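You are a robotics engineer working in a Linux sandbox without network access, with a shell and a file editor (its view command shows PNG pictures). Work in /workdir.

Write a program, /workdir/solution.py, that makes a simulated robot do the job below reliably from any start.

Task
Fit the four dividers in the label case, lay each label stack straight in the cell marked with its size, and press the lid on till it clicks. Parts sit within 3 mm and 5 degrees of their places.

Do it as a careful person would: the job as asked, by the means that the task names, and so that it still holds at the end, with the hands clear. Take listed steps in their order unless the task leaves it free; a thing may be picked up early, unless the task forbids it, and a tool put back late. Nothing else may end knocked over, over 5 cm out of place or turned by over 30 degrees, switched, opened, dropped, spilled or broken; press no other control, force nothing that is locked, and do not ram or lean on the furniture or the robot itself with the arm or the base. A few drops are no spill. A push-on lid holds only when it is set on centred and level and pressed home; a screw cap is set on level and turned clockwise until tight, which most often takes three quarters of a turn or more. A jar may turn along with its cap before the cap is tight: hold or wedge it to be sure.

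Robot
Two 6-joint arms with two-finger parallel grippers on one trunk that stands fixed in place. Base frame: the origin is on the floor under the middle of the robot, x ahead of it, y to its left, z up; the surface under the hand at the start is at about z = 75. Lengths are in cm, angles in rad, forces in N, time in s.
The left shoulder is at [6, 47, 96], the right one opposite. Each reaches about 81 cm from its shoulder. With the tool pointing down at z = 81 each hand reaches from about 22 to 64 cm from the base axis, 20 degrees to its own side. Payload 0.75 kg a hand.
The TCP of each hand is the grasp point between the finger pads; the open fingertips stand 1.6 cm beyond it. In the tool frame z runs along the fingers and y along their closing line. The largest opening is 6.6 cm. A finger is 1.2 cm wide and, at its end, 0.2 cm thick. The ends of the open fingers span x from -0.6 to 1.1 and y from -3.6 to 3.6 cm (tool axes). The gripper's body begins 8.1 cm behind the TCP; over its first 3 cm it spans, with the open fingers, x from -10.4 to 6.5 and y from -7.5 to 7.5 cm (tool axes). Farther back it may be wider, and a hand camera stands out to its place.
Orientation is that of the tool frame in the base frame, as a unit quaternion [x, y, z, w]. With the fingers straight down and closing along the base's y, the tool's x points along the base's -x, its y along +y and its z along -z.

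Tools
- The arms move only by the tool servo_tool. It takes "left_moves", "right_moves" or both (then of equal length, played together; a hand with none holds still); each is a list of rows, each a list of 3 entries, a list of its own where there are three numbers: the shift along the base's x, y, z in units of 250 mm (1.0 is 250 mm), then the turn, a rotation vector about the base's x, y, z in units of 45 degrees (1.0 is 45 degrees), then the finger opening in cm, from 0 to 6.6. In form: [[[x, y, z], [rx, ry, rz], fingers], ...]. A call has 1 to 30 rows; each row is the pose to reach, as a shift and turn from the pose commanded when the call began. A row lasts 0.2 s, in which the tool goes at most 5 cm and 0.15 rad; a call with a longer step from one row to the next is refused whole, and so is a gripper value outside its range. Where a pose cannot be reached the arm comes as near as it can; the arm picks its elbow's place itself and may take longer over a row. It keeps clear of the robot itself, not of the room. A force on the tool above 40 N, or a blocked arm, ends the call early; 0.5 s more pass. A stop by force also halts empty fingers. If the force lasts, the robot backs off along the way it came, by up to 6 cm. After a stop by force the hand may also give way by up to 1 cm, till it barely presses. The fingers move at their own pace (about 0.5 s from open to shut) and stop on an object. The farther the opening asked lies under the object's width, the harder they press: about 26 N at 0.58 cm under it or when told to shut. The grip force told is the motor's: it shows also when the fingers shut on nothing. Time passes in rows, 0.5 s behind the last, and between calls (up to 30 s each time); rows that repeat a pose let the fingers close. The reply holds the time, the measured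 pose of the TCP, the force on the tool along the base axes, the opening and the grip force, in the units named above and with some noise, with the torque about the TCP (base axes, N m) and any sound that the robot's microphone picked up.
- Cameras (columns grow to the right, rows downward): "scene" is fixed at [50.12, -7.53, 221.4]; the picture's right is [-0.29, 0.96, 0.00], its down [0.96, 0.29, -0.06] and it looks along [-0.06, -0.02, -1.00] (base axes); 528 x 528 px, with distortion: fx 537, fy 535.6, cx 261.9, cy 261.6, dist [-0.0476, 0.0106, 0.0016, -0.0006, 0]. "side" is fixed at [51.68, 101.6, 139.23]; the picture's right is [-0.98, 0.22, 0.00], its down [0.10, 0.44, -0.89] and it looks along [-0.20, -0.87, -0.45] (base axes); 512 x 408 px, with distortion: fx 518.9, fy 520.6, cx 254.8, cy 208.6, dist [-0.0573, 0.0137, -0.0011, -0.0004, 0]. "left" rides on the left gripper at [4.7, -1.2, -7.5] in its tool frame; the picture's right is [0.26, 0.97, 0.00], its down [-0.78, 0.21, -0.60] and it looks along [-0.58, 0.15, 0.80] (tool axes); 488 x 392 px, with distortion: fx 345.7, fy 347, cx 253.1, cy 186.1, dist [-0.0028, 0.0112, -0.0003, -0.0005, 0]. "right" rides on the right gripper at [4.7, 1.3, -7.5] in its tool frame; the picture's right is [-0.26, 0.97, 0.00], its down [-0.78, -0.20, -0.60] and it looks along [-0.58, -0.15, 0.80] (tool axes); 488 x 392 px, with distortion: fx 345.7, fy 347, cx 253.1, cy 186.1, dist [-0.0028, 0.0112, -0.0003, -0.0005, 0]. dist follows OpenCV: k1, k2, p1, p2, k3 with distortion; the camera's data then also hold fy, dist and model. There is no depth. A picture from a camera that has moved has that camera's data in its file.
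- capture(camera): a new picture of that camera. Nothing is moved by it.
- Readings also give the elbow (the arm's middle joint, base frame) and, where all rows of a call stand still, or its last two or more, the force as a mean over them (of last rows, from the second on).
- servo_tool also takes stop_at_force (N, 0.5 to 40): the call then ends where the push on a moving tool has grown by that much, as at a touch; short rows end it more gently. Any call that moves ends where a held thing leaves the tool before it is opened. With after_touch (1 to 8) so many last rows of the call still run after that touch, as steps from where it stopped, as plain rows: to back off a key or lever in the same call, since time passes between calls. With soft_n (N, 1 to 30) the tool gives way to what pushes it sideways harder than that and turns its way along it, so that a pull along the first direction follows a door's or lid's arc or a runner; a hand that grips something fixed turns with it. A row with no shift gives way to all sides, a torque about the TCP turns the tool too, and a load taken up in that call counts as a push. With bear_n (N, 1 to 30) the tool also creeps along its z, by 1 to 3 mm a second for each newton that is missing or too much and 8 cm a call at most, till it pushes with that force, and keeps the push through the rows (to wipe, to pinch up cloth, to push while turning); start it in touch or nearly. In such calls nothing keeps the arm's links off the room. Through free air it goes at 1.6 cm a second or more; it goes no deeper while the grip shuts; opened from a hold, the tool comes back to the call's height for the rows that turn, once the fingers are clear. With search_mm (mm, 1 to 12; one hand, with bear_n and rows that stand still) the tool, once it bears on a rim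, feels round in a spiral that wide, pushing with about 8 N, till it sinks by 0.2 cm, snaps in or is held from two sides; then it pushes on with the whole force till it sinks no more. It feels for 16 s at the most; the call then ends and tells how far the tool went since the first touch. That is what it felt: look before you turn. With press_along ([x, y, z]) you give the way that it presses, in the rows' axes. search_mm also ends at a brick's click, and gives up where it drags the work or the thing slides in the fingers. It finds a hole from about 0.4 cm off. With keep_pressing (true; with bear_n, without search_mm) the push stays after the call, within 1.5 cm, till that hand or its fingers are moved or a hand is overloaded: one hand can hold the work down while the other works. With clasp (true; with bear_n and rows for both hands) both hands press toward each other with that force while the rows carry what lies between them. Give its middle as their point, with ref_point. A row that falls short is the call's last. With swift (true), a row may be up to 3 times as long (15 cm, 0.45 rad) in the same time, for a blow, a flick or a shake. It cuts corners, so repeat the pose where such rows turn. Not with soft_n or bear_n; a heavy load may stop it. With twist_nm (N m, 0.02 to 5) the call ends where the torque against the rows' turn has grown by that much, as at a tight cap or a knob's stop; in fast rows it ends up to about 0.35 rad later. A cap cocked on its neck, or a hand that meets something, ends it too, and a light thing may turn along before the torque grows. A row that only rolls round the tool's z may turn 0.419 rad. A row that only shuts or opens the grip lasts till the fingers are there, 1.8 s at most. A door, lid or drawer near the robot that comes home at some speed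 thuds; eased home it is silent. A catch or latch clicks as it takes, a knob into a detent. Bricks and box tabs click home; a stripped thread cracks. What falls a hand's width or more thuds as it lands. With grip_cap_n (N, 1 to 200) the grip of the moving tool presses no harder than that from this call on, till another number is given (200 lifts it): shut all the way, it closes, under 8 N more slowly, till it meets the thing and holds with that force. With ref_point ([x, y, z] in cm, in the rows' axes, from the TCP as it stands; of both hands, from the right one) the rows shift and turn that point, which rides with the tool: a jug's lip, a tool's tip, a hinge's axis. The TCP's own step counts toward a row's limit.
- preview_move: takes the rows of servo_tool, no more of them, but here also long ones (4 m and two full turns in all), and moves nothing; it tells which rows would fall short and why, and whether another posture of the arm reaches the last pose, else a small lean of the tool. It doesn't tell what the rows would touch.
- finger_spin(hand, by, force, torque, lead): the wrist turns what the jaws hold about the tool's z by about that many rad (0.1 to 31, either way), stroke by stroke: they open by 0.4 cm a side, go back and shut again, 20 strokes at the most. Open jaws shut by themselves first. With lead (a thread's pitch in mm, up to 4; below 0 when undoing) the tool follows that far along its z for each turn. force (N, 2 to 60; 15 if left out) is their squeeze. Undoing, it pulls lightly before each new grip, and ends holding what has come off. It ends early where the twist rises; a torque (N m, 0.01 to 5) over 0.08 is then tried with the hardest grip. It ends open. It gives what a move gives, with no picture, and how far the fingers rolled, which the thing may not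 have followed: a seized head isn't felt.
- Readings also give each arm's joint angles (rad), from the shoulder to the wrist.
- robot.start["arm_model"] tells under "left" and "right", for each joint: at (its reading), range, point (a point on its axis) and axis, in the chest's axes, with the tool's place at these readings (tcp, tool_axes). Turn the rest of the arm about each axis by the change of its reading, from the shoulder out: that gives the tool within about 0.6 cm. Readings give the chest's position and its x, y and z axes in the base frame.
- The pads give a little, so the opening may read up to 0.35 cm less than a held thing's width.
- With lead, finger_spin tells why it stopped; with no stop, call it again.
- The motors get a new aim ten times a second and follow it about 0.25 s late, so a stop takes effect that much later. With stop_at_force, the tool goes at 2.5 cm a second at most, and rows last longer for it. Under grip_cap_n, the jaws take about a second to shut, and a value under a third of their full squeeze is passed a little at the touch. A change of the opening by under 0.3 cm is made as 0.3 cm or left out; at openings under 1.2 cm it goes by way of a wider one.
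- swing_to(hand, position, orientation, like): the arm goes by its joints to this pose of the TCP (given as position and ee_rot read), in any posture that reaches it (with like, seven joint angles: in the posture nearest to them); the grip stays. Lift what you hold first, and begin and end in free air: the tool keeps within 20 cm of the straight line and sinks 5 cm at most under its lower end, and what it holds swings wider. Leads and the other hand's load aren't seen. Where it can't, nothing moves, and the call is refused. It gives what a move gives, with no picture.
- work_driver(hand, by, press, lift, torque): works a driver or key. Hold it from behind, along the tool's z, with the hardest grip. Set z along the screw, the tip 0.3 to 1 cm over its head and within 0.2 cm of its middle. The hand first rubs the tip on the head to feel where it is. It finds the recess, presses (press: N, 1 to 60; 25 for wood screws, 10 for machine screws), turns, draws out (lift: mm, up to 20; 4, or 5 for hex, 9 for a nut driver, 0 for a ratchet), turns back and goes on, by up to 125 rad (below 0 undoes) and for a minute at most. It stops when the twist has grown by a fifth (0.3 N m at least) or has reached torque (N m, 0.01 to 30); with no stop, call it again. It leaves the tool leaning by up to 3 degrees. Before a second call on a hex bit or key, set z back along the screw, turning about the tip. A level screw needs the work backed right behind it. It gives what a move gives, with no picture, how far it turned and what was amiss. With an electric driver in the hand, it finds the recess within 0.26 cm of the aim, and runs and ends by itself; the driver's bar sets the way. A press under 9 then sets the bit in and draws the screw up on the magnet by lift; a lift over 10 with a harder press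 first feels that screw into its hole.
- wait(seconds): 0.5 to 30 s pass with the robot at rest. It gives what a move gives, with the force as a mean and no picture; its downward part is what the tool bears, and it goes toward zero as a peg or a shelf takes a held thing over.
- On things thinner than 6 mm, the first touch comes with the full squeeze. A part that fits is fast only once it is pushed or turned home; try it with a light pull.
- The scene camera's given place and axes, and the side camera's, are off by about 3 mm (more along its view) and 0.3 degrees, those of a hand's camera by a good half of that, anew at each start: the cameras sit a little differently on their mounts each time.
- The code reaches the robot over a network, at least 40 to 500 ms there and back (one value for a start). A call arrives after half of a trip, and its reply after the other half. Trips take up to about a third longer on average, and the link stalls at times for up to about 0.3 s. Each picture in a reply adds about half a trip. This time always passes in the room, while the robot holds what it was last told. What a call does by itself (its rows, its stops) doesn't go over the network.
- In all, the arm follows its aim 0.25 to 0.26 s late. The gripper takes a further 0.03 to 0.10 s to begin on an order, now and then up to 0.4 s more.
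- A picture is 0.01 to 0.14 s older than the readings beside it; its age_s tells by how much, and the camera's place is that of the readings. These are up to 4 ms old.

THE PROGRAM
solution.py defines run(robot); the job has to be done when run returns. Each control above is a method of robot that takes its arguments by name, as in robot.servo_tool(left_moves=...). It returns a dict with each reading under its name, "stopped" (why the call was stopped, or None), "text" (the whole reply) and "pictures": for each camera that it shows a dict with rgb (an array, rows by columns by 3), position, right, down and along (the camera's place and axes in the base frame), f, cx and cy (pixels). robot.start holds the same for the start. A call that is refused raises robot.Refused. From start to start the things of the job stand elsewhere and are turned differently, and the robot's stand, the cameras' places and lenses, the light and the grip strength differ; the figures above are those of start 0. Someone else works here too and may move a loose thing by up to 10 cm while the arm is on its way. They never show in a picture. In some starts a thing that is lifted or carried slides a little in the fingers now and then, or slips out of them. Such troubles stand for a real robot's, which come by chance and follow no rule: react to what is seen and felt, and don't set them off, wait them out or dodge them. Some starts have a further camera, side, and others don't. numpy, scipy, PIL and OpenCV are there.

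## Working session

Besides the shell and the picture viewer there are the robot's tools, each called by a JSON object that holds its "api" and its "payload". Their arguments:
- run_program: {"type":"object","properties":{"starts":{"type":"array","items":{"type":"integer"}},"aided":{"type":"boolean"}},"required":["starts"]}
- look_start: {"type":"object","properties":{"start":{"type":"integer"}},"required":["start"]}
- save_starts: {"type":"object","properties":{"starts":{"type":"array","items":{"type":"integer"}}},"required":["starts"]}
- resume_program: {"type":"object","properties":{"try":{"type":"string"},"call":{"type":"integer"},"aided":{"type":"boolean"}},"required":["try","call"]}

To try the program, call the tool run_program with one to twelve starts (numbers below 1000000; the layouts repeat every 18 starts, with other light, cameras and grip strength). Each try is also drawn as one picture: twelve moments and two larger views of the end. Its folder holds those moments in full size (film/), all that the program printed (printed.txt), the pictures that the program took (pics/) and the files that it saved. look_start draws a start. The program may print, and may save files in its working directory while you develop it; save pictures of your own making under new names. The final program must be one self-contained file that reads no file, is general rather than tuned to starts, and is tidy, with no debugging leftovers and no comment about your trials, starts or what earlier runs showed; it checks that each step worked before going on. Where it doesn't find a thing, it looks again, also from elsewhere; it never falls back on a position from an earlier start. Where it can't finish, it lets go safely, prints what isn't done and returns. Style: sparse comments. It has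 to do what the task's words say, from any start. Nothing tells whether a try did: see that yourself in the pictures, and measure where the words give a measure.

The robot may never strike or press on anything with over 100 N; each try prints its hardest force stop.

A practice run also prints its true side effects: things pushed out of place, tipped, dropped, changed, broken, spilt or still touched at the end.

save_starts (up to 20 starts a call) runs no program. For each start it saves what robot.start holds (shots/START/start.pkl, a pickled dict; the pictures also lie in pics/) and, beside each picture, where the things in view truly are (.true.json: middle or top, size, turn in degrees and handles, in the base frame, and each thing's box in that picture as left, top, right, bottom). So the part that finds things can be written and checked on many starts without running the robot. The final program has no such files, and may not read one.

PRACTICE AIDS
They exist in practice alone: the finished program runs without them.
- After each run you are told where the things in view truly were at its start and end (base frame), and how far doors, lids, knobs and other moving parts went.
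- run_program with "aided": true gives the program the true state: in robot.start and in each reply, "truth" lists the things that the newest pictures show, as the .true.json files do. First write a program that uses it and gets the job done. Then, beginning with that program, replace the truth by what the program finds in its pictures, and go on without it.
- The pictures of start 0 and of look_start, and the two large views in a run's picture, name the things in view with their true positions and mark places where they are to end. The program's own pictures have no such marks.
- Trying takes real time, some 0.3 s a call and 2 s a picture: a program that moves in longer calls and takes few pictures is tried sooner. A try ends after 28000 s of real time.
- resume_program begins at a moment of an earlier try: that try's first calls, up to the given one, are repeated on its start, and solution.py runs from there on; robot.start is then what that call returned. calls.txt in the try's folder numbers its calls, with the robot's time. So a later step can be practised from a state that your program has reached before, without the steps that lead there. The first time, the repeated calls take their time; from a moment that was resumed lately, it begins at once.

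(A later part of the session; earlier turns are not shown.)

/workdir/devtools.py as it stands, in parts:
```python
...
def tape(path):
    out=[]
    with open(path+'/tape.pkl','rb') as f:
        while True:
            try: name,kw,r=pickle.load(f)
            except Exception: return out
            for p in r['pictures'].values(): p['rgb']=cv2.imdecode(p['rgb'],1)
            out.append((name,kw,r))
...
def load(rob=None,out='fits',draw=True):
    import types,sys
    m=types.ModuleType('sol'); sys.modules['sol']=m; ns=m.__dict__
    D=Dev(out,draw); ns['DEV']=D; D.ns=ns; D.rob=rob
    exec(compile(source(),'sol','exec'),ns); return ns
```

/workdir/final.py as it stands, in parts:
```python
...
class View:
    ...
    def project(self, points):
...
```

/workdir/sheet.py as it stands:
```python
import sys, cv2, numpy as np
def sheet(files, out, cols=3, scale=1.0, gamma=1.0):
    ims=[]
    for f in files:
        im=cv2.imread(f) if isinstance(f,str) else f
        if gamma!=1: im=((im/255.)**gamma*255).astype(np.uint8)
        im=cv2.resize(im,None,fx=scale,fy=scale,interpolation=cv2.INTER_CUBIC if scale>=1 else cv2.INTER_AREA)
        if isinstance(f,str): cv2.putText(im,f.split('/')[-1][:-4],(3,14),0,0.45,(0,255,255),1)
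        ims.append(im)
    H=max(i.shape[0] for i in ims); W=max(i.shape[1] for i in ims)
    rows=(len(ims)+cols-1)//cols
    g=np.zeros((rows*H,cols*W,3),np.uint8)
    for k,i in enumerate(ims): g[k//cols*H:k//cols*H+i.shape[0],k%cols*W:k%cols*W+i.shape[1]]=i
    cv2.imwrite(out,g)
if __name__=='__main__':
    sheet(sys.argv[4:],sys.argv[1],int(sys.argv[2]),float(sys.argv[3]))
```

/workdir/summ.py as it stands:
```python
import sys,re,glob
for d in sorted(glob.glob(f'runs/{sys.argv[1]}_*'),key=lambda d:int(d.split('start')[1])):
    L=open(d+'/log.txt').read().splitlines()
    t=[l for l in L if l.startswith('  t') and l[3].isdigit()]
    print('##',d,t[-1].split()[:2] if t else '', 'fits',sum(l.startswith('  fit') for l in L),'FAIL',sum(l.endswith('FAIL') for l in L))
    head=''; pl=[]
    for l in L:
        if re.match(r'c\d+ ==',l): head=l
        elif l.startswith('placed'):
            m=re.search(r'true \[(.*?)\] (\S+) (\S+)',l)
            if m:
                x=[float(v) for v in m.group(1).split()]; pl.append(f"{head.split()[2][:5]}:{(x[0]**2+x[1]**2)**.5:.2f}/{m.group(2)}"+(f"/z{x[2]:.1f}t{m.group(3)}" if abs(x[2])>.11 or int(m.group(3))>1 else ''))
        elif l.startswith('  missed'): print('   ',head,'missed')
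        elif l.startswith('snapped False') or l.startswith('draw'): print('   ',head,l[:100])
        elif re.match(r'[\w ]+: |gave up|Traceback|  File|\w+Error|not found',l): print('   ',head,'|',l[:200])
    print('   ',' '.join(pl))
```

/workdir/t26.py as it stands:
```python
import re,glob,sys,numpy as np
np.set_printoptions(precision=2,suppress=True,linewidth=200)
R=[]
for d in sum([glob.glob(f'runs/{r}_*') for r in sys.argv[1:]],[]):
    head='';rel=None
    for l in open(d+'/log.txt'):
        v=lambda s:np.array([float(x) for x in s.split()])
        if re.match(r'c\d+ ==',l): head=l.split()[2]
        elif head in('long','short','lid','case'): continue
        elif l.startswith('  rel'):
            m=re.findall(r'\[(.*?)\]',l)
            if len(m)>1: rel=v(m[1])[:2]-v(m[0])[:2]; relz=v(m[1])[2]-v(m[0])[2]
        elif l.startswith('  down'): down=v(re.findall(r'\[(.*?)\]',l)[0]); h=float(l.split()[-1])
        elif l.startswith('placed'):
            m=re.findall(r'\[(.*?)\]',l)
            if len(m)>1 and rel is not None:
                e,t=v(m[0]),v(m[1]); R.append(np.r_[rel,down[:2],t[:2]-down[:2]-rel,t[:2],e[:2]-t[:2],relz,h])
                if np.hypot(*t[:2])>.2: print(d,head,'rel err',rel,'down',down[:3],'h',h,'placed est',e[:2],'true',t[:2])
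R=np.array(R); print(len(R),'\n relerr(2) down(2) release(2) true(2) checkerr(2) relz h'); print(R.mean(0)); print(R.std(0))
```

{"api": "run_program", "payload": {"starts": [1008,1027,1046,1065,1084,1104,1123,1142,1161,1181,1202,1221], "aided": true}}

```text
start 1008: the program ran to its end; ended at 585 s after 458 calls; force stops 0; side effects: none; picture: runs/020_start1008/film.png
truly, at the start (base frame, cm): label case middle [46.7, -11.6, 76.5], turned -89.0 degrees; long divider middle [42.6, -27.8, 76.4], turned 2.0 degrees; short divider middle [42.7, -31.3, 76.4], turned 2.0 degrees; long divider middle [42.8, -34.8, 76.4], turned 2.0 degrees; short divider middle [42.9, -38.3, 76.4], turned 2.0 degrees; label stack middle [43.8, 6.3, 76.5], turned -86.0 degrees; label stack middle [37.7, 22.6, 76.5], turned -93.0 degrees; label stack middle [49.9, 14.7, 76.5], turned -92.0 degrees; label stack middle [37.7, 6.4, 76.5], turned -96.0 degrees; label stack middle [49.9, 22.8, 76.5], turned -83.0 degrees; label stack middle [49.9, 6.3, 76.5], turned -94.0 degrees; label stack middle [43.8, 22.6, 76.5], turned -83.0 degrees; label stack middle [37.7, 14.3, 76.5], turned -85.0 degrees; label stack middle [43.8, 14.5, 76.5], turned -90.0 degrees; case lid middle [43.4, -51.9, 77.0], turned -88.0 degrees; label stack tray middle [43.8, 14.5, 75.6], turned -90.0 degrees
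truly, at the end (base frame, cm): label case middle [45.8, -11.8, 76.5], turned -91.0 degrees; long divider middle [48.3, -11.8, 76.4], turned -91.0 degrees; short divider middle [45.8, -8.7, 76.4], turned -1.0 degrees; long divider middle [43.2, -11.7, 76.4], turned -91.0 degrees; short divider middle [45.7, -14.8, 76.4], turned 0.0 degrees; label stack middle [51.0, -5.7, 76.5], turned -91.0 degrees; label stack middle [50.8, -11.8, 76.5], turned -91.0 degrees; label stack middle [50.8, -17.8, 76.5], turned -91.0 degrees; label stack middle [45.9, -5.6, 76.5], turned -91.0 degrees; label stack middle [45.7, -11.8, 76.5], turned -91.0 degrees; label stack middle [45.7, -17.8, 76.5], turned -90.0 degrees; label stack middle [40.8, -5.5, 76.5], turned -91.0 degrees; label stack middle [40.6, -11.7, 76.5], turned -91.0 degrees; label stack middle [40.5, -17.8, 76.5], turned -91.0 degrees; case lid middle [45.8, -11.8, 79.0], turned -91.0 degrees; label stack tray middle [43.8, 14.5, 75.6], turned -90.0 degrees

start 1027: the program ran to its end; ended at 528 s after 424 calls; force stops 0; side effects: none; picture: runs/020_start1027/film.png
truly, at the start (base frame, cm): label case middle [42.0, -5.1, 76.5], turned -89.0 degrees; long divider middle [40.5, -21.4, 76.4], turned -1.0 degrees; short divider middle [40.4, -24.9, 76.4], turned -1.0 degrees; long divider middle [40.4, -28.4, 76.4], turned -1.0 degrees; short divider middle [40.3, -31.9, 76.4], turned -1.0 degrees; label stack middle [37.9, 11.5, 76.5], turned -83.0 degrees; label stack middle [31.1, 27.5, 76.5], turned -90.0 degrees; label stack middle [43.6, 20.2, 76.5], turned -89.0 degrees; label stack middle [31.8, 11.4, 76.5], turned -94.0 degrees; label stack middle [43.3, 28.3, 76.5],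 turned -80.0 degrees; label stack middle [44.0, 11.9, 76.5], turned -91.0 degrees; label stack middle [37.2, 27.8, 76.5], turned -81.0 degrees; label stack middle [31.5, 19.3, 76.5], turned -82.0 degrees; label stack middle [37.6, 19.8, 76.5], turned -87.0 degrees; case lid middle [40.1, -45.5, 77.0], turned -91.0 degrees; label stack tray middle [37.6, 19.7, 75.6], turned -87.0 degrees
truly, at the end (base frame, cm): label case middle [40.3, -5.0, 76.5], turned -91.0 degrees; long divider middle [42.9, -5.0, 76.4], turned -91.0 degrees; short divider middle [40.4, -1.9, 76.4], turned -1.0 degrees; long divider middle [37.8, -4.9, 76.4], turned -91.0 degrees; short divider middle [40.3, -8.0, 76.4], turned -1.0 degrees; label stack middle [45.5, 1.1, 76.5], turned -91.0 degrees; label stack middle [45.4, -5.1, 76.5], turned -91.0 degrees; label stack middle [45.3, -11.2, 76.5], turned -92.0 degrees; label stack middle [40.4, 1.2, 76.5], turned -91.0 degrees; label stack middle [40.3, -4.9, 76.5], turned -91.0 degrees; label stack middle [40.2, -11.0, 76.5], turned -91.0 degrees; label stack middle [35.3, 1.2, 76.5], turned -91.0 degrees; label stack middle [35.2, -4.7, 76.5], turned -90.0 degrees; label stack middle [35.2, -11.0, 76.5], turned -91.0 degrees; case lid middle [40.3, -5.0, 79.0], turned -91.0 degrees; label stack tray middle [37.6, 19.7, 75.6], turned -87.0 degrees

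start 1046: the program ran to its end; ended at 670 s after 427 calls; force stops 0; side effects: none; picture: runs/020_start1046/film.png
truly, at the start (base frame, cm): label case middle [36.3, -11.4, 76.5], turned -91.0 degrees; long divider middle [33.3, -27.2, 76.4], turned 4.0 degrees; short divider middle [33.6, -30.7, 76.4], turned 4.0 degrees; long divider middle [33.9, -34.2, 76.4], turned 4.0 degrees; short divider middle [34.2, -37.7, 76.4], turned 4.0 degrees; label stack middle [34.9, 5.5, 76.5], turned -88.0 degrees; label stack middle [29.5, 22.0, 76.5], turned -95.0 degrees; label stack middle [41.4, 13.6, 76.5], turned -94.0 degrees; label stack middle [28.8, 5.9, 76.5], turned -99.0 degrees; label stack middle [41.7, 21.7, 76.5], turned -85.0 degrees; label stack middle [41.0, 5.3, 76.5], turned -96.0 degrees; label stack middle [35.6, 21.8, 76.5], turned -86.0 degrees; label stack middle [29.2, 13.8, 76.5], turned -88.0 degrees; label stack middle [35.3, 13.7, 76.5], turned -93.0 degrees; case lid middle [35.2, -51.3, 77.0], turned -86.0 degrees; label stack tray middle [35.3, 13.7, 75.6], turned -92.0 degrees
truly, at the end (base frame, cm): label case middle [35.4, -11.3, 76.5], turned -93.0 degrees; long divider middle [37.9, -11.5, 76.4], turned -93.0 degrees; short divider middle [35.5, -8.3, 76.4], turned -3.0 degrees; long divider middle [32.8, -11.2, 76.4], turned -93.0 degrees; short divider middle [35.2, -14.4, 76.4], turned -3.0 degrees; label stack middle [40.7, -5.5, 76.5], turned -93.0 degrees; label stack middle [40.4, -11.5, 76.5], turned -93.0 degrees; label stack middle [40.2, -17.7, 76.5], turned -93.0 degrees; label stack middle [35.6, -5.2, 76.5], turned -93.0 degrees; label stack middle [35.4, -11.4, 76.5], turned -93.0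 degrees; label stack middle [34.9, -17.4, 76.5], turned -93.0 degrees; label stack middle [30.5, -5.0, 76.5], turned -93.0 degrees; label stack middle [30.2, -11.0, 76.5], turned -93.0 degrees; label stack middle [29.9, -17.2, 76.5], turned -93.0 degrees; case lid middle [35.4, -11.3, 79.0], turned -93.0 degrees; label stack tray middle [35.3, 13.7, 75.6], turned -92.0 degrees

start 1065: the program ran to its end; ended at 702 s after 443 calls; force stops 0; side effects: none; picture: runs/020_start1065/film.png
truly, at the start (base frame, cm): label case middle [43.6, -15.9, 76.5], turned -96.0 degrees; long divider middle [43.8, -32.1, 76.4], turned 0.0 degrees; short divider middle [43.8, -35.6, 76.4], turned 0.0 degrees; long divider middle [43.8, -39.1, 76.4], turned 0.0 degrees; short divider middle [43.8, -42.6, 76.4], turned 0.0 degrees; label stack middle [42.9, 1.3, 76.5], turned -83.0 degrees; label stack middle [36.0, 17.3, 76.5], turned -90.0 degrees; label stack middle [48.6, 10.0, 76.5], turned -89.0 degrees; label stack middle [36.8, 1.2, 76.5], turned -94.0 degrees; label stack middle [48.2, 18.1, 76.5], turned -80.0 degrees; label stack middle [49.0, 1.7, 76.5], turned -91.0 degrees; label stack middle [42.1, 17.6, 76.5], turned -81.0 degrees; label stack middle [36.4, 9.1, 76.5], turned -82.0 degrees; label stack middle [42.5, 9.6, 76.5], turned -87.0 degrees; case lid middle [43.8, -56.2, 77.0], turned -90.0 degrees; label stack tray middle [42.5, 9.5, 75.6], turned -87.0 degrees
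truly, at the end (base frame, cm): label case middle [42.9, -15.7, 76.5], turned -98.0 degrees; long divider middle [45.5, -16.1, 76.4], turned -98.0 degrees; short divider middle [43.4, -12.7, 76.4], turned -8.0 degrees; long divider middle [40.4, -15.4, 76.4], turned -98.0 degrees; short divider middle [42.5, -18.8, 76.4], turned -8.0 degrees; label stack middle [48.8, -10.3, 76.5], turned -98.0 degrees; label stack middle [48.0, -16.3, 76.5], turned -98.0 degrees; label stack middle [47.0, -22.4, 76.5], turned -98.0 degrees; label stack middle [43.7, -9.5, 76.5], turned -98.0 degrees; label stack middle [42.9, -15.7, 76.5], turned -98.0 degrees; label stack middle [41.9, -21.6, 76.5], turned -98.0 degrees; label stack middle [38.6, -8.9, 76.5], turned -98.0 degrees; label stack middle [37.8, -14.9, 76.5], turned -98.0 degrees; label stack middle [37.0, -21.0, 76.5], turned -98.0 degrees; case lid middle [42.9, -15.7, 79.0], turned -98.0 degrees; label stack tray middle [42.5, 9.5, 75.6], turned -87.0 degrees

start 1084: the program ran to its end; ended at 657 s after 527 calls; force stops 0; side effects: none; picture: runs/020_start1084/film.png
truly, at the start (base frame, cm): label case middle [52.3, -11.9, 76.5], turned -94.0 degrees; long divider middle [50.7, -26.8, 76.4], turned -1.0 degrees; short divider middle [50.7, -30.3, 76.4], turned -1.0 degrees; long divider middle [50.6, -33.8, 76.4], turned -1.0 degrees; short divider middle [50.6, -37.3, 76.4], turned -1.0 degrees; label stack middle [48.9, 5.8, 76.5], turned -82.0 degrees; label stack middle [41.9, 21.7, 76.5], turned -90.0 degrees; label stack middle [54.6, 14.5, 76.5], turned -88.0 degrees; label stack middle [42.8, 5.6, 76.5], turned -93.0 degrees; label stack middle [54.1, 22.6, 76.5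], turned -80.0 degrees; label stack middle [55.0, 6.2, 76.5], turned -90.0 degrees; label stack middle [48.0, 22.1, 76.5], turned -80.0 degrees; label stack middle [42.4, 13.5, 76.5], turned -82.0 degrees; label stack middle [48.5, 14.0, 76.5], turned -87.0 degrees; case lid middle [50.4, -50.9, 77.0], turned -91.0 degrees; label stack tray middle [48.5, 14.0, 75.6], turned -87.0 degrees
truly, at the end (base frame, cm): label case middle [49.0, -11.3, 76.5], turned -96.0 degrees; long divider middle [51.5, -11.6, 76.4], turned -96.0 degrees; short divider middle [49.2, -8.3, 76.4], turned -6.0 degrees; long divider middle [46.4, -11.0, 76.4], turned -96.0 degrees; short divider middle [48.6, -14.3, 76.4], turned -6.0 degrees; label stack middle [54.5, -5.8, 76.5], turned -96.0 degrees; label stack middle [54.0, -11.8, 76.5], turned -96.0 degrees; label stack middle [53.2, -17.9, 76.5], turned -96.0 degrees; label stack middle [49.4, -5.2, 76.5], turned -96.0 degrees; label stack middle [48.9, -11.3, 76.5], turned -96.0 degrees; label stack middle [48.3, -17.3, 76.5], turned -96.0 degrees; label stack middle [44.6, -4.7, 76.5], turned -96.0 degrees; label stack middle [43.8, -10.8, 76.5], turned -97.0 degrees; label stack middle [43.4, -16.8, 76.5], turned -97.0 degrees; case lid middle [49.0, -11.3, 79.0], turned -96.0 degrees

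start 1104: the program ran to its end; ended at 537 s after 422 calls; force stops 0; side effects: none; picture: runs/020_start1104/film.png
truly, at the start (base frame, cm): label case middle [41.8, -1.1, 76.5], turned -91.0 degrees; long divider middle [46.5, -17.1, 76.4], turned -3.0 degrees; short divider middle [46.3, -20.6, 76.4], turned -3.0 degrees; long divider middle [46.1, -24.1, 76.4], turned -3.0 degrees; short divider middle [45.9, -27.6, 76.4], turned -3.0 degrees; label stack middle [42.9, 16.0, 76.5], turned -91.0 degrees; label stack middle [38.3, 32.8, 76.5], turned -98.0 degrees; label stack middle [49.7, 23.8, 76.5], turned -97.0 degrees; label stack middle [36.8, 16.7, 76.5], turned -101.0 degrees; label stack middle [50.5, 31.9, 76.5], turned -88.0 degrees; label stack middle [49.0, 15.5, 76.5], turned -99.0 degrees; label stack middle [44.4, 32.3, 76.5], turned -88.0 degrees; label stack middle [37.6, 24.6, 76.5], turned -90.0 degrees; label stack middle [43.6, 24.2, 76.5], turned -95.0 degrees; case lid middle [45.1, -41.2, 77.0], turned -93.0 degrees; label stack tray middle [43.6, 24.2, 75.6], turned -95.0 degrees
truly, at the end (base frame, cm): label case middle [39.8, 0.7, 76.5], turned -94.0 degrees; long divider middle [42.4, 0.5, 76.4], turned -94.0 degrees; short divider middle [40.1, 3.7, 76.4], turned -4.0 degrees; long divider middle [37.3, 0.9, 76.4], turned -94.0 degrees; short divider middle [39.6, -2.3, 76.4], turned -4.0 degrees; label stack middle [45.4, 6.4, 76.5], turned -94.0 degrees; label stack middle [45.1, 0.2, 76.5], turned -94.0 degrees; label stack middle [44.5, -5.8, 76.5], turned -95.0 degrees; label stack middle [40.4, 6.7, 76.5], turned -95.0 degrees; label stack middle [39.7, 0.8, 76.5], turned -94.0 degrees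; label stack middle [39.3, -5.5, 76.5], turned -94.0 degrees; label stack middle [35.3, 7.5, 76.5], turned -95.0 degrees; label stack middle [34.7, 1.1, 76.5], turned -95.0 degrees; label stack middle [34.4, -4.9, 76.5], turned -95.0 degrees; case lid middle [39.8, 0.7, 79.0], turned -94.0 degrees; label stack tray middle [43.6, 24.2, 75.6], turned -95.0 degrees

start 1123: the program ran to its end; ended at 707 s after 468 calls; force stops 0; side effects: none; picture: runs/020_start1123/film.png
truly, at the start (base frame, cm): label case middle [50.5, -15.3, 76.5], turned -86.0 degrees; long divider middle [49.1, -30.8, 76.4], turned 1.0 degrees; short divider middle [49.2, -34.3, 76.4], turned 1.0 degrees; long divider middle [49.3, -37.8, 76.4], turned 1.0 degrees; short divider middle [49.3, -41.3, 76.4], turned 1.0 degrees; label stack middle [48.8, 1.3, 76.5], turned -86.0 degrees; label stack middle [42.7, 17.6, 76.5], turned -93.0 degrees; label stack middle [54.9, 9.7, 76.5], turned -92.0 degrees; label stack middle [42.7, 1.4, 76.5], turned -96.0 degrees; label stack middle [54.9, 17.8, 76.5], turned -83.0 degrees; label stack middle [54.9, 1.3, 76.5], turned -94.0 degrees; label stack middle [48.8, 17.6, 76.5], turned -83.0 degrees; label stack middle [42.7, 9.3, 76.5], turned -85.0 degrees; label stack middle [48.8, 9.5, 76.5], turned -90.0 degrees; case lid middle [49.6, -54.9, 77.0], turned -89.0 degrees; label stack tray middle [48.8, 9.5, 75.6], turned -90.0 degrees
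truly, at the end (base frame, cm): label case middle [49.6, -15.3, 76.5], turned -87.0 degrees; long divider middle [52.1, -15.2, 76.4], turned -87.0 degrees; short divider middle [49.4, -12.3, 76.4], turned 3.0 degrees; long divider middle [47.0, -15.4, 76.4], turned -87.0 degrees; short divider middle [49.7, -18.4, 76.4], turned 3.0 degrees; label stack middle [54.4, -9.0, 76.5], turned -87.0 degrees; label stack middle [54.6, -15.1, 76.5], turned -87.0 degrees; label stack middle [54.9, -21.1, 76.5], turned -87.0 degrees; label stack middle [49.2, -9.2, 76.5], turned -87.0 degrees; label stack middle [49.6, -15.4, 76.5], turned -87.0 degrees; label stack middle [49.9, -21.3, 76.5], turned -87.0 degrees; label stack middle [44.2, -9.6, 76.5], turned -87.0 degrees; label stack middle [44.6, -15.4, 76.5], turned -87.0 degrees; label stack middle [44.7, -21.7, 76.5], turned -87.0 degrees; case lid middle [49.6, -15.3, 79.0], turned -87.0 degrees

start 1142: the program ran to its end; ended at 570 s after 443 calls; force stops 0; side effects: none; picture: runs/020_start1142/film.png
truly, at the start (base frame, cm): label case middle [42.8, -6.0, 76.5], turned -88.0 degrees; long divider middle [39.5, -21.7, 76.4], turned -3.0 degrees; short divider middle [39.4, -25.2, 76.4], turned -3.0 degrees; long divider middle [39.2, -28.7, 76.4], turned -3.0 degrees; short divider middle [39.0, -32.2, 76.4], turned -3.0 degrees; label stack middle [38.6, 10.7, 76.5], turned -88.0 degrees; label stack middle [33.2, 27.3, 76.5], turned -96.0 degrees; label stack middle [45.1, 18.8, 76.5], turned -94.0 degrees; label stack middle [32.5, 11.2, 76.5], turned -99.0 degrees; label stack middle [45.4, 26.9, 76.5], turned -86.0 degrees; label stack middle [44.7, 10.5, 76.5], turned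 -96.0 degrees; label stack middle [39.3, 27.1, 76.5], turned -86.0 degrees; label stack middle [32.9, 19.1, 76.5], turned -88.0 degrees; label stack middle [39.0, 19.0, 76.5], turned -93.0 degrees; case lid middle [38.4, -45.8, 77.0], turned -93.0 degrees; label stack tray middle [39.0, 18.9, 75.6], turned -93.0 degrees
truly, at the end (base frame, cm): label case middle [41.4, -6.3, 76.5], turned -91.0 degrees; long divider middle [43.9, -6.3, 76.4], turned -91.0 degrees; short divider middle [41.4, -3.2, 76.4], turned -1.0 degrees; long divider middle [38.8, -6.2, 76.4], turned -91.0 degrees; short divider middle [41.4, -9.3, 76.4], turned -1.0 degrees; label stack middle [46.5, -0.3, 76.5], turned -90.0 degrees; label stack middle [46.5, -6.3, 76.5], turned -90.0 degrees; label stack middle [46.3, -12.3, 76.5], turned -91.0 degrees; label stack middle [41.5, -0.1, 76.5], turned -90.0 degrees; label stack middle [41.4, -6.2, 76.5], turned -91.0 degrees; label stack middle [41.3, -12.4, 76.5], turned -91.0 degrees; label stack middle [36.4, -0.1, 76.5], turned -91.0 degrees; label stack middle [36.3, -6.2, 76.5], turned -91.0 degrees; label stack middle [36.2, -12.4, 76.5], turned -91.0 degrees; case lid middle [41.4, -6.3, 79.0], turned -91.0 degrees; label stack tray middle [39.0, 18.9, 75.6], turned -93.0 degrees

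start 1161: the program ran to its end; ended at 612 s after 449 calls; force stops 0; side effects: none; picture: runs/020_start1161/film.png
truly, at the start (base frame, cm): label case middle [48.1, -23.0, 76.5], turned -88.0 degrees; long divider middle [45.5, -38.3, 76.4], turned -2.0 degrees; short divider middle [45.4, -41.8, 76.4], turned -2.0 degrees; long divider middle [45.2, -45.3, 76.4], turned -2.0 degrees; short divider middle [45.1, -48.8, 76.4], turned -2.0 degrees; label stack middle [42.5, -3.6, 76.5], turned -84.0 degrees; label stack middle [36.0, 12.5, 76.5], turned -91.0 degrees; label stack middle [48.4, 5.0, 76.5], turned -90.0 degrees; label stack middle [36.4, -3.6, 76.5], turned -95.0 degrees; label stack middle [48.2, 13.1, 76.5], turned -81.0 degrees; label stack middle [48.6, -3.4, 76.5], turned -92.0 degrees; label stack middle [42.1, 12.7, 76.5], turned -82.0 degrees; label stack middle [36.2, 4.3, 76.5], turned -84.0 degrees; label stack middle [42.3, 4.7, 76.5], turned -88.0 degrees; case lid middle [44.5, -62.4, 77.0], turned -92.0 degrees; divider tray middle [44.9, -54.1, 75.6], turned -92.0 degrees
truly, at the end (base frame, cm): label case middle [45.5, -23.1, 76.5], turned -90.0 degrees; long divider middle [48.0, -23.0, 76.4], turned -90.0 degrees; short divider middle [45.4, -20.0, 76.4], turned 0.0 degrees; long divider middle [42.9, -23.1, 76.4], turned -90.0 degrees; short divider middle [45.5, -26.1, 76.4], turned 1.0 degrees; label stack middle [50.5, -16.9, 76.5], turned -90.0 degrees; label stack middle [50.4, -23.0, 76.5], turned -90.0 degrees; label stack middle [50.4, -29.1, 76.5], turned -89.0 degrees; label stack middle [45.5, -17.0, 76.5], turned -90.0 degrees; label stack middle [45.5, -23.0, 76.5], turned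 -89.0 degrees; label stack middle [45.4, -29.0, 76.5], turned -90.0 degrees; label stack middle [40.4, -17.0, 76.5], turned -90.0 degrees; label stack middle [40.3, -23.0, 76.5], turned -90.0 degrees; label stack middle [40.3, -29.2, 76.5], turned -90.0 degrees; case lid middle [45.5, -23.1, 79.0], turned -90.0 degrees; label stack tray middle [42.3, 4.6, 75.6], turned -88.0 degrees

start 1181: the program ran to its end; ended at 820 s after 565 calls; force stops 0; side effects: none; picture: runs/020_start1181/film.png
truly, at the start (base frame, cm): label case middle [50.0, -11.8, 76.5], turned -96.0 degrees; long divider middle [49.4, -28.3, 76.4], turned 1.0 degrees; short divider middle [49.5, -31.8, 76.4], turned 1.0 degrees; long divider middle [49.6, -35.3, 76.4], turned 1.0 degrees; short divider middle [49.6, -38.8, 76.4], turned 1.0 degrees; label stack middle [49.5, 5.7, 76.5], turned -89.0 degrees; label stack middle [44.4, 22.4, 76.5], turned -97.0 degrees; label stack middle [56.1, 13.7, 76.5], turned -95.0 degrees; label stack middle [43.4, 6.2, 76.5], turned -100.0 degrees; label stack middle [56.6, 21.8, 76.5], turned -87.0 degrees; label stack middle [55.5, 5.4, 76.5], turned -97.0 degrees; label stack middle [50.5, 22.0, 76.5], turned -87.0 degrees; label stack middle [43.9, 14.1, 76.5], turned -89.0 degrees; label stack middle [50.0, 13.9, 76.5], turned -94.0 degrees; case lid middle [49.9, -52.4, 77.0], turned -89.0 degrees; label stack tray middle [50.0, 13.9, 75.6], turned -94.0 degrees
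truly, at the end (base frame, cm): label case middle [48.9, -11.7, 76.5], turned -98.0 degrees; long divider middle [51.4, -12.0, 76.4], turned -98.0 degrees; short divider middle [49.3, -8.6, 76.4], turned -8.0 degrees; long divider middle [46.4, -11.3, 76.4], turned -98.0 degrees; short divider middle [48.5, -14.7, 76.4], turned -8.0 degrees; label stack middle [54.8, -6.3, 76.5], turned -98.0 degrees; label stack middle [54.0, -12.3, 76.5], turned -98.0 degrees; label stack middle [53.0, -18.5, 76.5], turned -98.0 degrees; label stack middle [49.8, -5.6, 76.5], turned -98.0 degrees; label stack middle [48.9, -11.7, 76.5], turned -98.0 degrees; label stack middle [48.0, -17.6, 76.5], turned -98.0 degrees; label stack middle [44.6, -4.9, 76.5], turned -97.0 degrees; label stack middle [43.9, -11.0, 76.5], turned -98.0 degrees; label stack middle [43.0, -16.9, 76.5], turned -98.0 degrees; case lid middle [48.9, -11.7, 79.0], turned -98.0 degrees

start 1202: the program ran to its end; ended at 785 s after 574 calls; force stops 0; side effects: none; picture: runs/020_start1202/film.png
truly, at the start (base frame, cm): label case middle [52.0, -10.1, 76.5], turned -88.0 degrees; long divider middle [47.4, -27.3, 76.4], turned 5.0 degrees; short divider middle [47.7, -30.8, 76.4], turned 5.0 degrees; long divider middle [48.0, -34.3, 76.4], turned 5.0 degrees; short divider middle [48.3, -37.8, 76.4], turned 5.0 degrees; label stack middle [47.9, 6.3, 76.5], turned -89.0 degrees; label stack middle [42.9, 23.0, 76.5], turned -97.0 degrees; label stack middle [54.6, 14.3, 76.5], turned -95.0 degrees; label stack middle [41.8, 6.9, 76.5], turned -100.0 degrees; label stack middle [55.1, 22.4, 76.5], turned -87.0 degrees; label stack middle [54.0, 6.0, 76.5], turned -97.0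 degrees; label stack middle [49.0, 22.6, 76.5], turned -87.0 degrees; label stack middle [42.4, 14.8, 76.5], turned -89.0 degrees; label stack middle [48.5, 14.6, 76.5], turned -94.0 degrees; case lid middle [49.5, -51.3, 77.0], turned -85.0 degrees; label stack tray middle [48.5, 14.5, 75.6], turned -94.0 degrees
truly, at the end (base frame, cm): label case middle [47.9, -10.5, 76.5], turned -92.0 degrees; long divider middle [50.4, -10.6, 76.4], turned -92.0 degrees; short divider middle [48.0, -7.5, 76.4], turned -2.0 degrees; long divider middle [45.3, -10.5, 76.4], turned -92.0 degrees; short divider middle [47.8, -13.6, 76.4], turned -2.0 degrees; label stack middle [53.1, -4.6, 76.5], turned -92.0 degrees; label stack middle [52.9, -10.6, 76.5], turned -92.0 degrees; label stack middle [52.7, -16.7, 76.5], turned -92.0 degrees; label stack middle [47.9, -4.3, 76.5], turned -92.0 degrees; label stack middle [47.9, -10.6, 76.5], turned -92.0 degrees; label stack middle [47.7, -16.6, 76.5], turned -92.0 degrees; label stack middle [43.0, -4.3, 76.5], turned -92.0 degrees; label stack middle [42.7, -10.4, 76.5], turned -92.0 degrees; label stack middle [42.6, -16.5, 76.5], turned -92.0 degrees; case lid middle [47.9, -10.5, 79.0], turned -91.0 degrees

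start 1221: the program ran to its end; ended at 638 s after 443 calls; force stops 0; side effects: none; picture: runs/020_start1221/film.png
truly, at the start (base frame, cm): label case middle [32.2, -1.0, 76.5], turned -91.0 degrees; long divider middle [35.4, -16.1, 76.4], turned 2.0 degrees; short divider middle [35.5, -19.6, 76.4], turned 2.0 degrees; long divider middle [35.6, -23.1, 76.4], turned 2.0 degrees; short divider middle [35.7, -26.6, 76.4], turned 2.0 degrees; label stack middle [33.7, 15.6, 76.5], turned -81.0 degrees; label stack middle [26.3, 31.4, 76.5], turned -88.0 degrees; label stack middle [39.1, 24.5, 76.5], turned -87.0 degrees; label stack middle [27.6, 15.3, 76.5], turned -92.0 degrees; label stack middle [38.5, 32.6, 76.5], turned -78.0 degrees; label stack middle [39.8, 16.2, 76.5], turned -89.0 degrees; label stack middle [32.4, 31.9, 76.5], turned -79.0 degrees; label stack middle [27.0, 23.2, 76.5], turned -81.0 degrees; label stack middle [33.1, 23.9, 76.5], turned -85.0 degrees; case lid middle [36.0, -40.2, 77.0], turned -88.0 degrees; pink rag middle [52.0, 0.7, 75.2], its own corners [[48.3, 5.8, 75.0], [47.9, -4.4, 75.1], [51.8, -6.4, 75.4], [58.6, 5.8, 75.4]], 75% lying open
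truly, at the end (base frame, cm): label case middle [29.6, -0.4, 76.5], turned -96.0 degrees; long divider middle [32.2, -0.6, 76.4], turned -96.0 degrees; short divider middle [30.0, 2.7, 76.4], turned -6.0 degrees; long divider middle [27.1, -0.1, 76.4], turned -96.0 degrees; short divider middle [29.3, -3.4, 76.4], turned -6.0 degrees; label stack middle [35.4, 5.2, 76.5], turned -97.0 degrees; label stack middle [34.6, -1.0, 76.5], turned -97.0 degrees; label stack middle [33.9, -7.0, 76.5], turned -96.0 degrees; label stack middle [30.3, 5.6, 76.5], turned -97.0 degrees; label stack middle [38.5, 32.6, 76.5], turned -78.0 degrees; label stack middle [28.9, -6.5, 76.5], turned -97.0 degrees; label stack middle [32.2, 31.9, 76.5], turned -79.0 degrees; label stack middle [24.6, 0.2, 76.5], turned -96.0 degrees; label stack middle [23.9, -5.9, 76.5], turned -96.0 degrees; case lid middle [36.1, -40.1, 77.0], turned -88.0 degrees; label stack tray middle [33.1, 23.8, 75.6], turned -85.0 degrees
```

```bash
cd /workdir; python summ.py 020; python t26.py 020 | tail -12; grep -h "FAIL" runs/020_*/log.txt | awk '{print $3}' | sort | uniq -c | tr '\n' ' '
```

```text
## runs/020_start1008 ['t584', 'c457'] fits 133 FAIL 0
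    XL:0.09/0 S:0.09/0 5XL:0.01/0 6XL:0.01/0 XXXL:0.01/0 L:0.14/0 M:0.20/0 4XL:0.01/0 XXL:0.10/0 lid:0.00/0
## runs/020_start1027 ['t528', 'c423'] fits 122 FAIL 0
    c139 == short divider 0 missed
    XL:0.15/0 S:0.01/0 5XL:0.23/0 6XL:0.14/1 XXXL:0.01/1 L:0.01/-1 M:0.01/0 4XL:0.09/0 XXL:0.00/0 lid:0.00/0
## runs/020_start1046 ['t669', 'c426'] fits 129 FAIL 5
    c282 == M 0 | M: the M is not where it was
    c354 == 4XL 0 | 4XL: the case is not where it was
    XL:0.02/0 S:0.03/0 5XL:0.07/0 6XL:0.07/0 XXXL:0.08/-1 M:0.12/0 L:0.05/0 4XL:0.14/0 XXL:0.10/0 lid:0.00/0
## runs/020_start1065 ['t701', 'c442'] fits 127 FAIL 0
    XL:0.08/0 S:0.03/0 5XL:0.15/0 6XL:0.20/1 XXXL:0.06/0 L:0.05/0 M:0.05/0 4XL:0.05/0 XXL:0.10/-1 lid:0.00/0
## runs/020_start1084 ['t657', 'c526'] fits 152 FAIL 2
    c8 == long divider 0 draw 1.0
    c104 == short divider 0 missed
    c385 == M 0 | M: it lies askew
    XL:0.15/0 S:0.12/0 5XL:0.04/0 6XL:0.22/0 XXXL:0.05/0 L:0.13/0 M:0.27/-1 M:0.09/0 4XL:0.17/0 XXL:0.00/0 lid:0.00/0
## runs/020_start1104 ['t537', 'c421'] fits 125 FAIL 4
    c145 == short divider 0 missed
    c347 == 4XL 0 | 4XL: the case is not where it was
    XL:0.08/0 S:0.13/0 5XL:0.05/0 6XL:0.17/0 XXXL:0.04/1 L:0.08/-1 M:0.13/0 4XL:0.40/-1 XXL:0.14/-1 lid:0.00/0
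## runs/020_start1123 ['t706', 'c467'] fits 141 FAIL 3
    c188 == S 0 | S: it lies askew
    c254 == 6XL 0 | 6XL: the 6XL is not where it was
    XL:0.08/0 S:0.37/-1 S:0.09/0 5XL:0.17/0 6XL:0.13/0 XXXL:0.09/0 L:0.11/0 M:0.10/0 4XL:0.13/0 XXL:0.10/0 lid:0.00/0
## runs/020_start1142 ['t569', 'c442'] fits 133 FAIL 1
    c237 == 6XL 0 | 6XL: it lies askew
    XL:0.00/0 S:0.10/0 5XL:0.00/0 6XL:0.21/0 6XL:0.19/0 XXXL:0.01/0 L:0.13/0 M:0.09/1 4XL:0.01/0 XXL:0.10/0 lid:0.00/0
## runs/020_start1161 ['t612', 'c448'] fits 132 FAIL 0
    c88 == short divider 0 | short divider: it sticks above its place
    XL:0.10/0 S:0.10/0 5XL:0.14/0 6XL:0.10/0 XXXL:0.10/0 L:0.14/0 M:0.10/0 4XL:0.00/0 XXL:0.00/1 lid:0.00/0
## runs/020_start1181 ['t820', 'c564'] fits 148 FAIL 8
    c399 == S 0 | S: the S is not where it was
    c403 == S 1 | S: the S is not where it was
    c426 == S 2 | S: the S is not where it was
    XL:0.08/0 5XL:0.12/0 6XL:0.13/0 XXXL:0.07/0 M:0.05/0 L:0.11/0 4XL:0.11/1 S:0.10/0 XXL:0.10/0 lid:0.00/0
## runs/020_start1202 ['t785', 'c573'] fits 159 FAIL 2
    c8 == long divider 0 draw 2.5
    c221 == S 0 | S: it lies askew
    c354 == XXXL 0 | XXXL: it lies askew
    XL:0.20/-1 S:0.32/-2 S:0.11/0 5XL:0.13/0 6XL:0.08/0 XXXL:0.21/0 XXXL:0.01/0 L:0.11/0 M:0.12/0 4XL:0.07/0 XXL:0.10/1 lid:0.00/1
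## runs/020_start1221 ['t638', 'c442'] fits 120 FAIL 13
    c128 == short divider 0 | short divider: it sticks above its place
    c167 == short divider 1 | short divider: it sticks above its place
    c386 == 4XL 0 | 4XL: the case is not where it was
    c396 == 4XL 1 | 4XL: the case is not where it was
    c400 == 4XL 2 | 4XL: the case is not where it was
    c404 == 4XL 3 | 4XL: the case is not where it was
    c428 == 4XL 4 | 4XL: the case is not where it was
    c432 == 4XL 5 | 4XL: the case is not where it was
    c432 == 4XL 5 | gave up on the 4XL; not done: XXL, 4XL, lid
    XL:0.07/0 S:0.12/0 5XL:0.06/1 6XL:0.07/1 XXXL:0.06/0 L:0.13/0 M:0.09/-1
runs/020_start1008 M rel err [ 0.05 -0.03] down [ 0.03 -0.01 -0.01] h 0.13 placed est [-0.1   0.03] true [-0.2  -0.01]
runs/020_start1202 XL rel err [-0.01 -0.03] down [-0.06  0.07  0.2 ] h 0.12 placed est [-0.04  0.17] true [-0.01  0.2 ]
runs/020_start1202 S rel err [0.09 0.02] down [-0.12 -0.    0.28] h 0.36 placed est [-0.29 -0.02] true [-0.3  -0.12]
runs/020_start1202 XXXL rel err [0.   0.06] down [ 0.25 -0.03 -0.04] h 0.12 placed est [0.23 0.  ] true [0.21 0.  ]
runs/020_start1104 4XL rel err [0.14 0.72] down [-0.01  0.05  0.4 ] h 0.12 placed est [-0.05  0.09] true [0.14 0.37]
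runs/020_start1123 S rel err [-0.03  0.02] down [-0.04 -0.    0.36] h 0.44 placed est [-0.34 -0.01] true [-0.37  0.06]
runs/020_start1027 5XL rel err [-0.04  0.08] down [0.18 0.09 0.06] h 0.12 placed est [-0.04  0.14] true [-0.1   0.21]
runs/020_start1142 6XL rel err [-0.08 -0.06] down [-0.17  0.22  0.11] h 0.45 placed est [-0.09  0.19] true [0.   0.21]
111 
 relerr(2) down(2) release(2) true(2) checkerr(2) relz h
[-0.    0.   -0.01  0.   -0.01 -0.01 -0.02  0.    0.01  0.01 -0.06  0.21]
[0.05 0.08 0.06 0.05 0.09 0.07 0.09 0.08 0.05 0.05 0.07 0.11]
      2 6XL       2 M       6 S       1 XL      24 case       3 finge 
```

```bash
cd /workdir && awk '/^c386 /,/gave up/' runs/020_start1221/log.txt | cut -c1-140 | grep -v "^  t[0-9]* c[0-9]* . n[0-9] " | head -60; echo; awk '/^c347 /,/== XXL/' runs/020_start1104/log.txt | cut -c1-140 | grep -v "^  t"; echo;  awk '/^c399 /,/== S 3/' runs/020_start1181/log.txt | cut -c1-140 | grep -v "^  t"; grep -A12 "== S 3" runs/020_start1181/log.txt | cut -c1-140
```

```text
c386 == 4XL 0
  t518 c387 l n12 [32.3 32.1 85.7] err [-0.6 -1.2 10. ] [-0.6 -0.3  0.2] F [-1.  0.  1.] g 6.6  
  fit106 l 4XL n76 share 0.92 rms 0.38 sur 1 hue 1.00 
  fit107 l 4XL n76 share 0.91 rms 0.38 sur 0 hue 1.00 
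  pick true-est [-0.14  0.17]
  fit108 l case n41 share 0.61 rms 0.20 sur 14 hue 0.00 FAIL
  fit109 l case n31 share 0.40 rms 0.15 sur 2 hue 1.00 FAIL
4XL: the case is not where it was
  (trouble at call 396 )
c396 == 4XL 1
  t531 c397 l n11 [ 12.4  21.9 100.5] err [ 3.6 -3.7  7.2] [-1.  -0.8 -0.6] F [ 1. -4.  1.] g 2.65  
case 0.78 [29.75 -0.5 ] -6.0
XXL 0.68 [38. 32.] 12.0
  fit110 l case n45 share 0.36 rms 0.48 sur 1 hue 0.00 FAIL
  fit111 l case n30 share 0.27 rms 0.47 sur 2 hue 0.33 FAIL
4XL: the case is not where it was
  (trouble at call 400 )
c400 == 4XL 2
  t537 c401 l n11 [ 12.2  21.9 100.4] err [ 1.9 -3.5  6.4] [-1.  -0.5 -0.9] F [ 2. -3.  0.] g 2.65  
case 0.78 [29.75 -0.5 ] -6.0
XXL 0.69 [38. 32.] 12.0
  fit112 l case n38 share 0.51 rms 0.20 sur 2 hue 0.00 FAIL
  fit113 l case n37 share 0.49 rms 0.16 sur 0 hue 0.00 FAIL
4XL: the case is not where it was
  (trouble at call 404 )
c404 == 4XL 3
  t544 c405 l n11 [ 12.1  22.  100.3] err [ 1.  -2.8  5.7] [-1.1 -0.7 -0.6] F [-0. -4. -0.] g 2.65  
  t552 c407 r n32 [ 29.1  -6.3 101. ] err [ 0.3  1.8 -7.9] [-2.   0.8 -0.1] F [-4. -9. -3.] g 1.31  
case 0.32 [29.75 -0.5 ] -6.0
  t560 c410 r n32 [ 11.9 -22.4 100.8] err [-1. -1. 10.] [-1.3  1.3  0. ] F [1. 4. 2.] g 1.31  
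  t568 c412 l n34 [ 41.9  19.2 101.6] err [-0.3 -1.9 -5.6] [1.9 1.1 0.3] F [-5.  5. -2.] g 2.65  
case 0.21 [29.25 -1.5 ] -6.0
XXL 0.29 [48.   19.75] -18.0
  t578 c415 l n34 [ 12.1  22.5 100.6] err [0.7 1.8 8.2] [1.1 1.5 0.1] F [ 1. -3.  2.] g 2.65  
  t586 c417 r n34 [ 41.6 -14.8 100.8] err [  0.7   1.8 -10.2] [-1.7  1.1 -0.2] F [-6. -7. -4.] g 1.31  
case 0.15 [35.5  6. ] -30.0
  t594 c420 r n34 [ 12.  -22.3 100.8] err [-0.4 -0.4 10.4] [-1.6  1.4 -0.2] F [2. 4. 1.] g 1.31  
  t603 c422 r n37 [ 41.9 -44.3 101.2] err [-1.6  1.1 -6.1] [-0.8  1.4 -0.2] F [-4. -2. -2.] g 1.31  
case 0.11 [42.75 -9.75] 24.0
  t612 c425 r n37 [ 12.2 -22.5 100.4] err [ 1.6 -2.   6.9] [-0.   1.4 -0.1] F [1. 3. 2.] g 1.31  
case 0.78 [29.75 -0.5 ] -6.0
  fit114 l case n39 share 0.57 rms 0.27 sur 2 hue 0.00 FAIL
  fit115 l case n39 share 0.55 rms 0.23 sur 0 hue 0.00 FAIL
4XL: the case is not where it was
  (trouble at call 428 )
c428 == 4XL 4
  t618 c429 l n11 [ 12.2  22.  100.5] err [ 2.1 -3.2  7.7] [-0.9 -0.2 -0.4] F [ 1. -3.  0.] g 2.65  
case 0.78 [29.75 -0.5 ] -6.0
XXL 0.68 [38. 32.] 12.0
  fit116 l case n44 share 0.59 rms 0.45 sur 1 hue 0.00 FAIL
  fit117 l case n44 share 0.59 rms 0.46 sur 0 hue 0.00 FAIL
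4XL: the case is not where it was
  (trouble at call 432 )
c432 == 4XL 5
  t625 c433 l n11 [ 12.1  22.  100.4] err [ 0.7 -2.6  6.5] [-0.7 -0.7 -0.6] F [ 0. -4.  1.] g 2.65  
case 0.78 [29.75 -0.5 ] -6.0
XXL 0.68 [38. 32.] 12.0
  fit118 l case n38 share 0.54 rms 0.22 sur 2 hue 0.00 FAIL
  fit119 l case n37 share 0.52 rms 0.18 sur 0 hue 0.00 FAIL
4XL: the case is not where it was

c347 == 4XL 0
  fit99 l 4XL n65 share 0.89 rms 0.52 sur 3 hue 1.00 
  fit100 l 4XL n75 share 0.88 rms 0.60 sur 2 hue 1.00 
  pick true-est [-0.45  0.37]
  fit101 l case n66 share 0.53 rms 0.47 sur 26 hue 0.87 FAIL
  fit102 l case n57 share 0.42 rms 0.63 sur 1 hue 0.79 FAIL
4XL: the case is not where it was
  (trouble at call 357 )
c357 == 4XL 1
case 0.56 [40.75 -0.5 ] -3.0
XXL 0.66 [51. 31.] 6.0
  fit103 l case n34 share 0.93 rms 0.23 sur 2 hue 0.86 
  fit104 l 4XL n30 share 0.97 rms 0.26 sur 0 hue 1.00 
  rel [-0.52 -0.2   4.65  0.66  1.1   2.15] true [-0.37  0.43  4.6 ] 2 1
  fit105 l case n50 share 0.65 rms 0.38 sur 0 hue 1.00 
  fit106 l 4XL n30 share 0.97 rms 0.22 sur 0 hue 1.00 
  rel [-0.13  0.04  2.94 -0.51  0.1  -0.01] true [0.01 0.76 2.9 ] 0 0
    trim 3 [0.04 0.01] 0.02
  down [-0.01  0.05  0.4   0.27 -0.   -0.02] 0.12
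  fit107 l case n69 share 0.51 rms 0.30 sur 48 hue 1.00 FAIL
  fit108 l case n70 share 0.54 rms 0.35 sur 1 hue 1.00 FAIL
  fit109 l 4XL n46 share 1.00 rms 0.21 sur 3 hue 1.00 
placed [-0.05  0.09  0.   -0.    0.   -0.11] true [0.14 0.37 0.  ] -1 0
c376 == XXL 0

c399 == S 0
  fit110 l S n64 share 0.92 rms 0.46 sur 10 hue 0.96 
  fit111 l S n76 share 0.86 rms 0.40 sur 0 hue 0.26 FAIL
  fit112 l S n76 share 0.86 rms 0.40 sur 0 hue 0.26 FAIL
S: the S is not where it was
  (trouble at call 403 )
c403 == S 1
case 0.32 [ 49.25 -12.  ] -6.0
XXL 0.78 [57.5  21.75] 6.0
case 0.33 [61.25 -3.  ] -21.0
S 0.51 [57.   21.75] 0.0
case 0.44 [ 48.75 -13.  ] -9.0
case 0.48 [ 49.25 -11.75] -9.0
  fit113 l S n75 share 0.86 rms 0.50 sur 1 hue 0.63 
  fit114 l S n68 share 0.79 rms 0.30 sur 0 hue 0.04 FAIL
  fit115 l S n68 share 0.79 rms 0.28 sur 0 hue 0.04 FAIL
S: the S is not where it was
  (trouble at call 426 )
c426 == S 2
case 0.32 [ 49.25 -12.  ] -6.0
XXL 0.77 [57.5  21.75] 6.0
case 0.34 [61.   -3.75] -15.0
S 0.5 [57.   21.75] 0.0
case 0.44 [ 48.5 -13. ] -9.0
case 0.48 [ 49.25 -11.75] -9.0
  fit116 l S n76 share 0.86 rms 0.53 sur 0 hue 0.17 FAIL
  fit117 l S n76 share 0.86 rms 0.53 sur 0 hue 0.17 FAIL
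S: the S is not where it was
  (trouble at call 447 )
c447 == S 3
c447 == S 3
  t644 c448 l n20 [ 12.3  22.1 101.2] err [ 3.3 -1.5 14.3] [-0.4 -1.5 -0.6] F [ 0. -2.  1.] g 6.6  
  t644 c448 r n10 [ 12.2 -22.4  99.9] err [ 2.1 -1.3  1.7] [ 0.1 -0.4 -0.1] F [ 0.  1. -2.] g 6.6  
  t652 c450 l n36 [ 52.5  28.8 101.4] err [ 1.4 -0.1 -9.6] [0.9 1.6 0.5] F [-7.  4. -2.] g 6.6  
case 0.34 [61.25 -3.  ] -18.0
XXL 0.75 [57.   21.75] 0.0
S 0.57 [49.5  5.5] -6.0
  t662 c453 l n36 [ 12.   22.3 100.7] err [ 0.  -0.   9.5] [0.6 2.  0.2] F [ 2. -4.  0.] g 6.6  
  t662 c453 r n1 [ 12.  -22.3  99.3] err [ 0.2  0.4 -4.4] [-1.   0.2  0.2] F [-1. -0.  1.] g 6.6  
  t670 c455 l n33 [ 42.2  19.4 101.1] err [ 0.2 -0.9 -8.4] [1.6 1.5 0.5] F [-4.  4. -2.] g 6.6  
case 0.44 [ 48.5 -13. ] -9.0
  t678 c458 l n34 [ 12.   22.4 100.5] err [0.1 0.9 7.8] [1.1 1.7 0.1] F [ 1. -4.  1.] g 6.6  
  t678 c458 r n1 [ 12.  -22.2 100.1] err [-0.3  1.2  3.8] [ 0.7 -0.1 -0.3] F [ 0.  1. -1.] g 6.6  
```

```bash
cd /workdir && python - <<'E'
import devtools,cv2,numpy as np
from sheet import sheet
ims=[]
for run,call in (('1181',404),('1104',358),('1221',398)):
    t=devtools.tape('runs/020_start'+run)
    k=next(i for i in range(call,len(t)) if t[i][0]=='capture' and t[i][1]['camera']=='scene')
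    p=t[k][2]['pictures']['scene']; ns=devtools.load(None,'/tmp/fits')
    class C: pose=ns['pose'](p['position'],np.c_[p['right'],p['down'],p['along']])
    v=ns['View'](p,C); uv=v.project(np.array([[43,5,75.]]))[0].astype(int); print(run,p['position'],p['along'],uv)
    im=p['rgb'][max(0,uv[1]-85):uv[1]+85,max(0,uv[0]-125):uv[0]+125,::-1]
    ims.append(cv2.resize(im,None,fx=2.6,fy=2.6,interpolation=cv2.INTER_CUBIC))
for f in ('runs/020_start1104/fits/103.jpg','runs/020_start1104/fits/105.jpg','runs/020_start1221/fits/114.jpg'):
    ims.append(cv2.resize(cv2.imread(f),(600,482),interpolation=cv2.INTER_AREA))
sheet(ims,'/tmp/s.jpg',3,1.0)
E
```

```text
1181 [ 81.82   7.26 201.8 ] [-0.35  0.02 -0.94] [251 284]
1104 [ 60.35 -21.74 183.66] [-0.19  0.2  -0.96] [285 261]
1221 [  3.36   4.17 185.78] [ 0.2   0.02 -0.98] [270 205]
```

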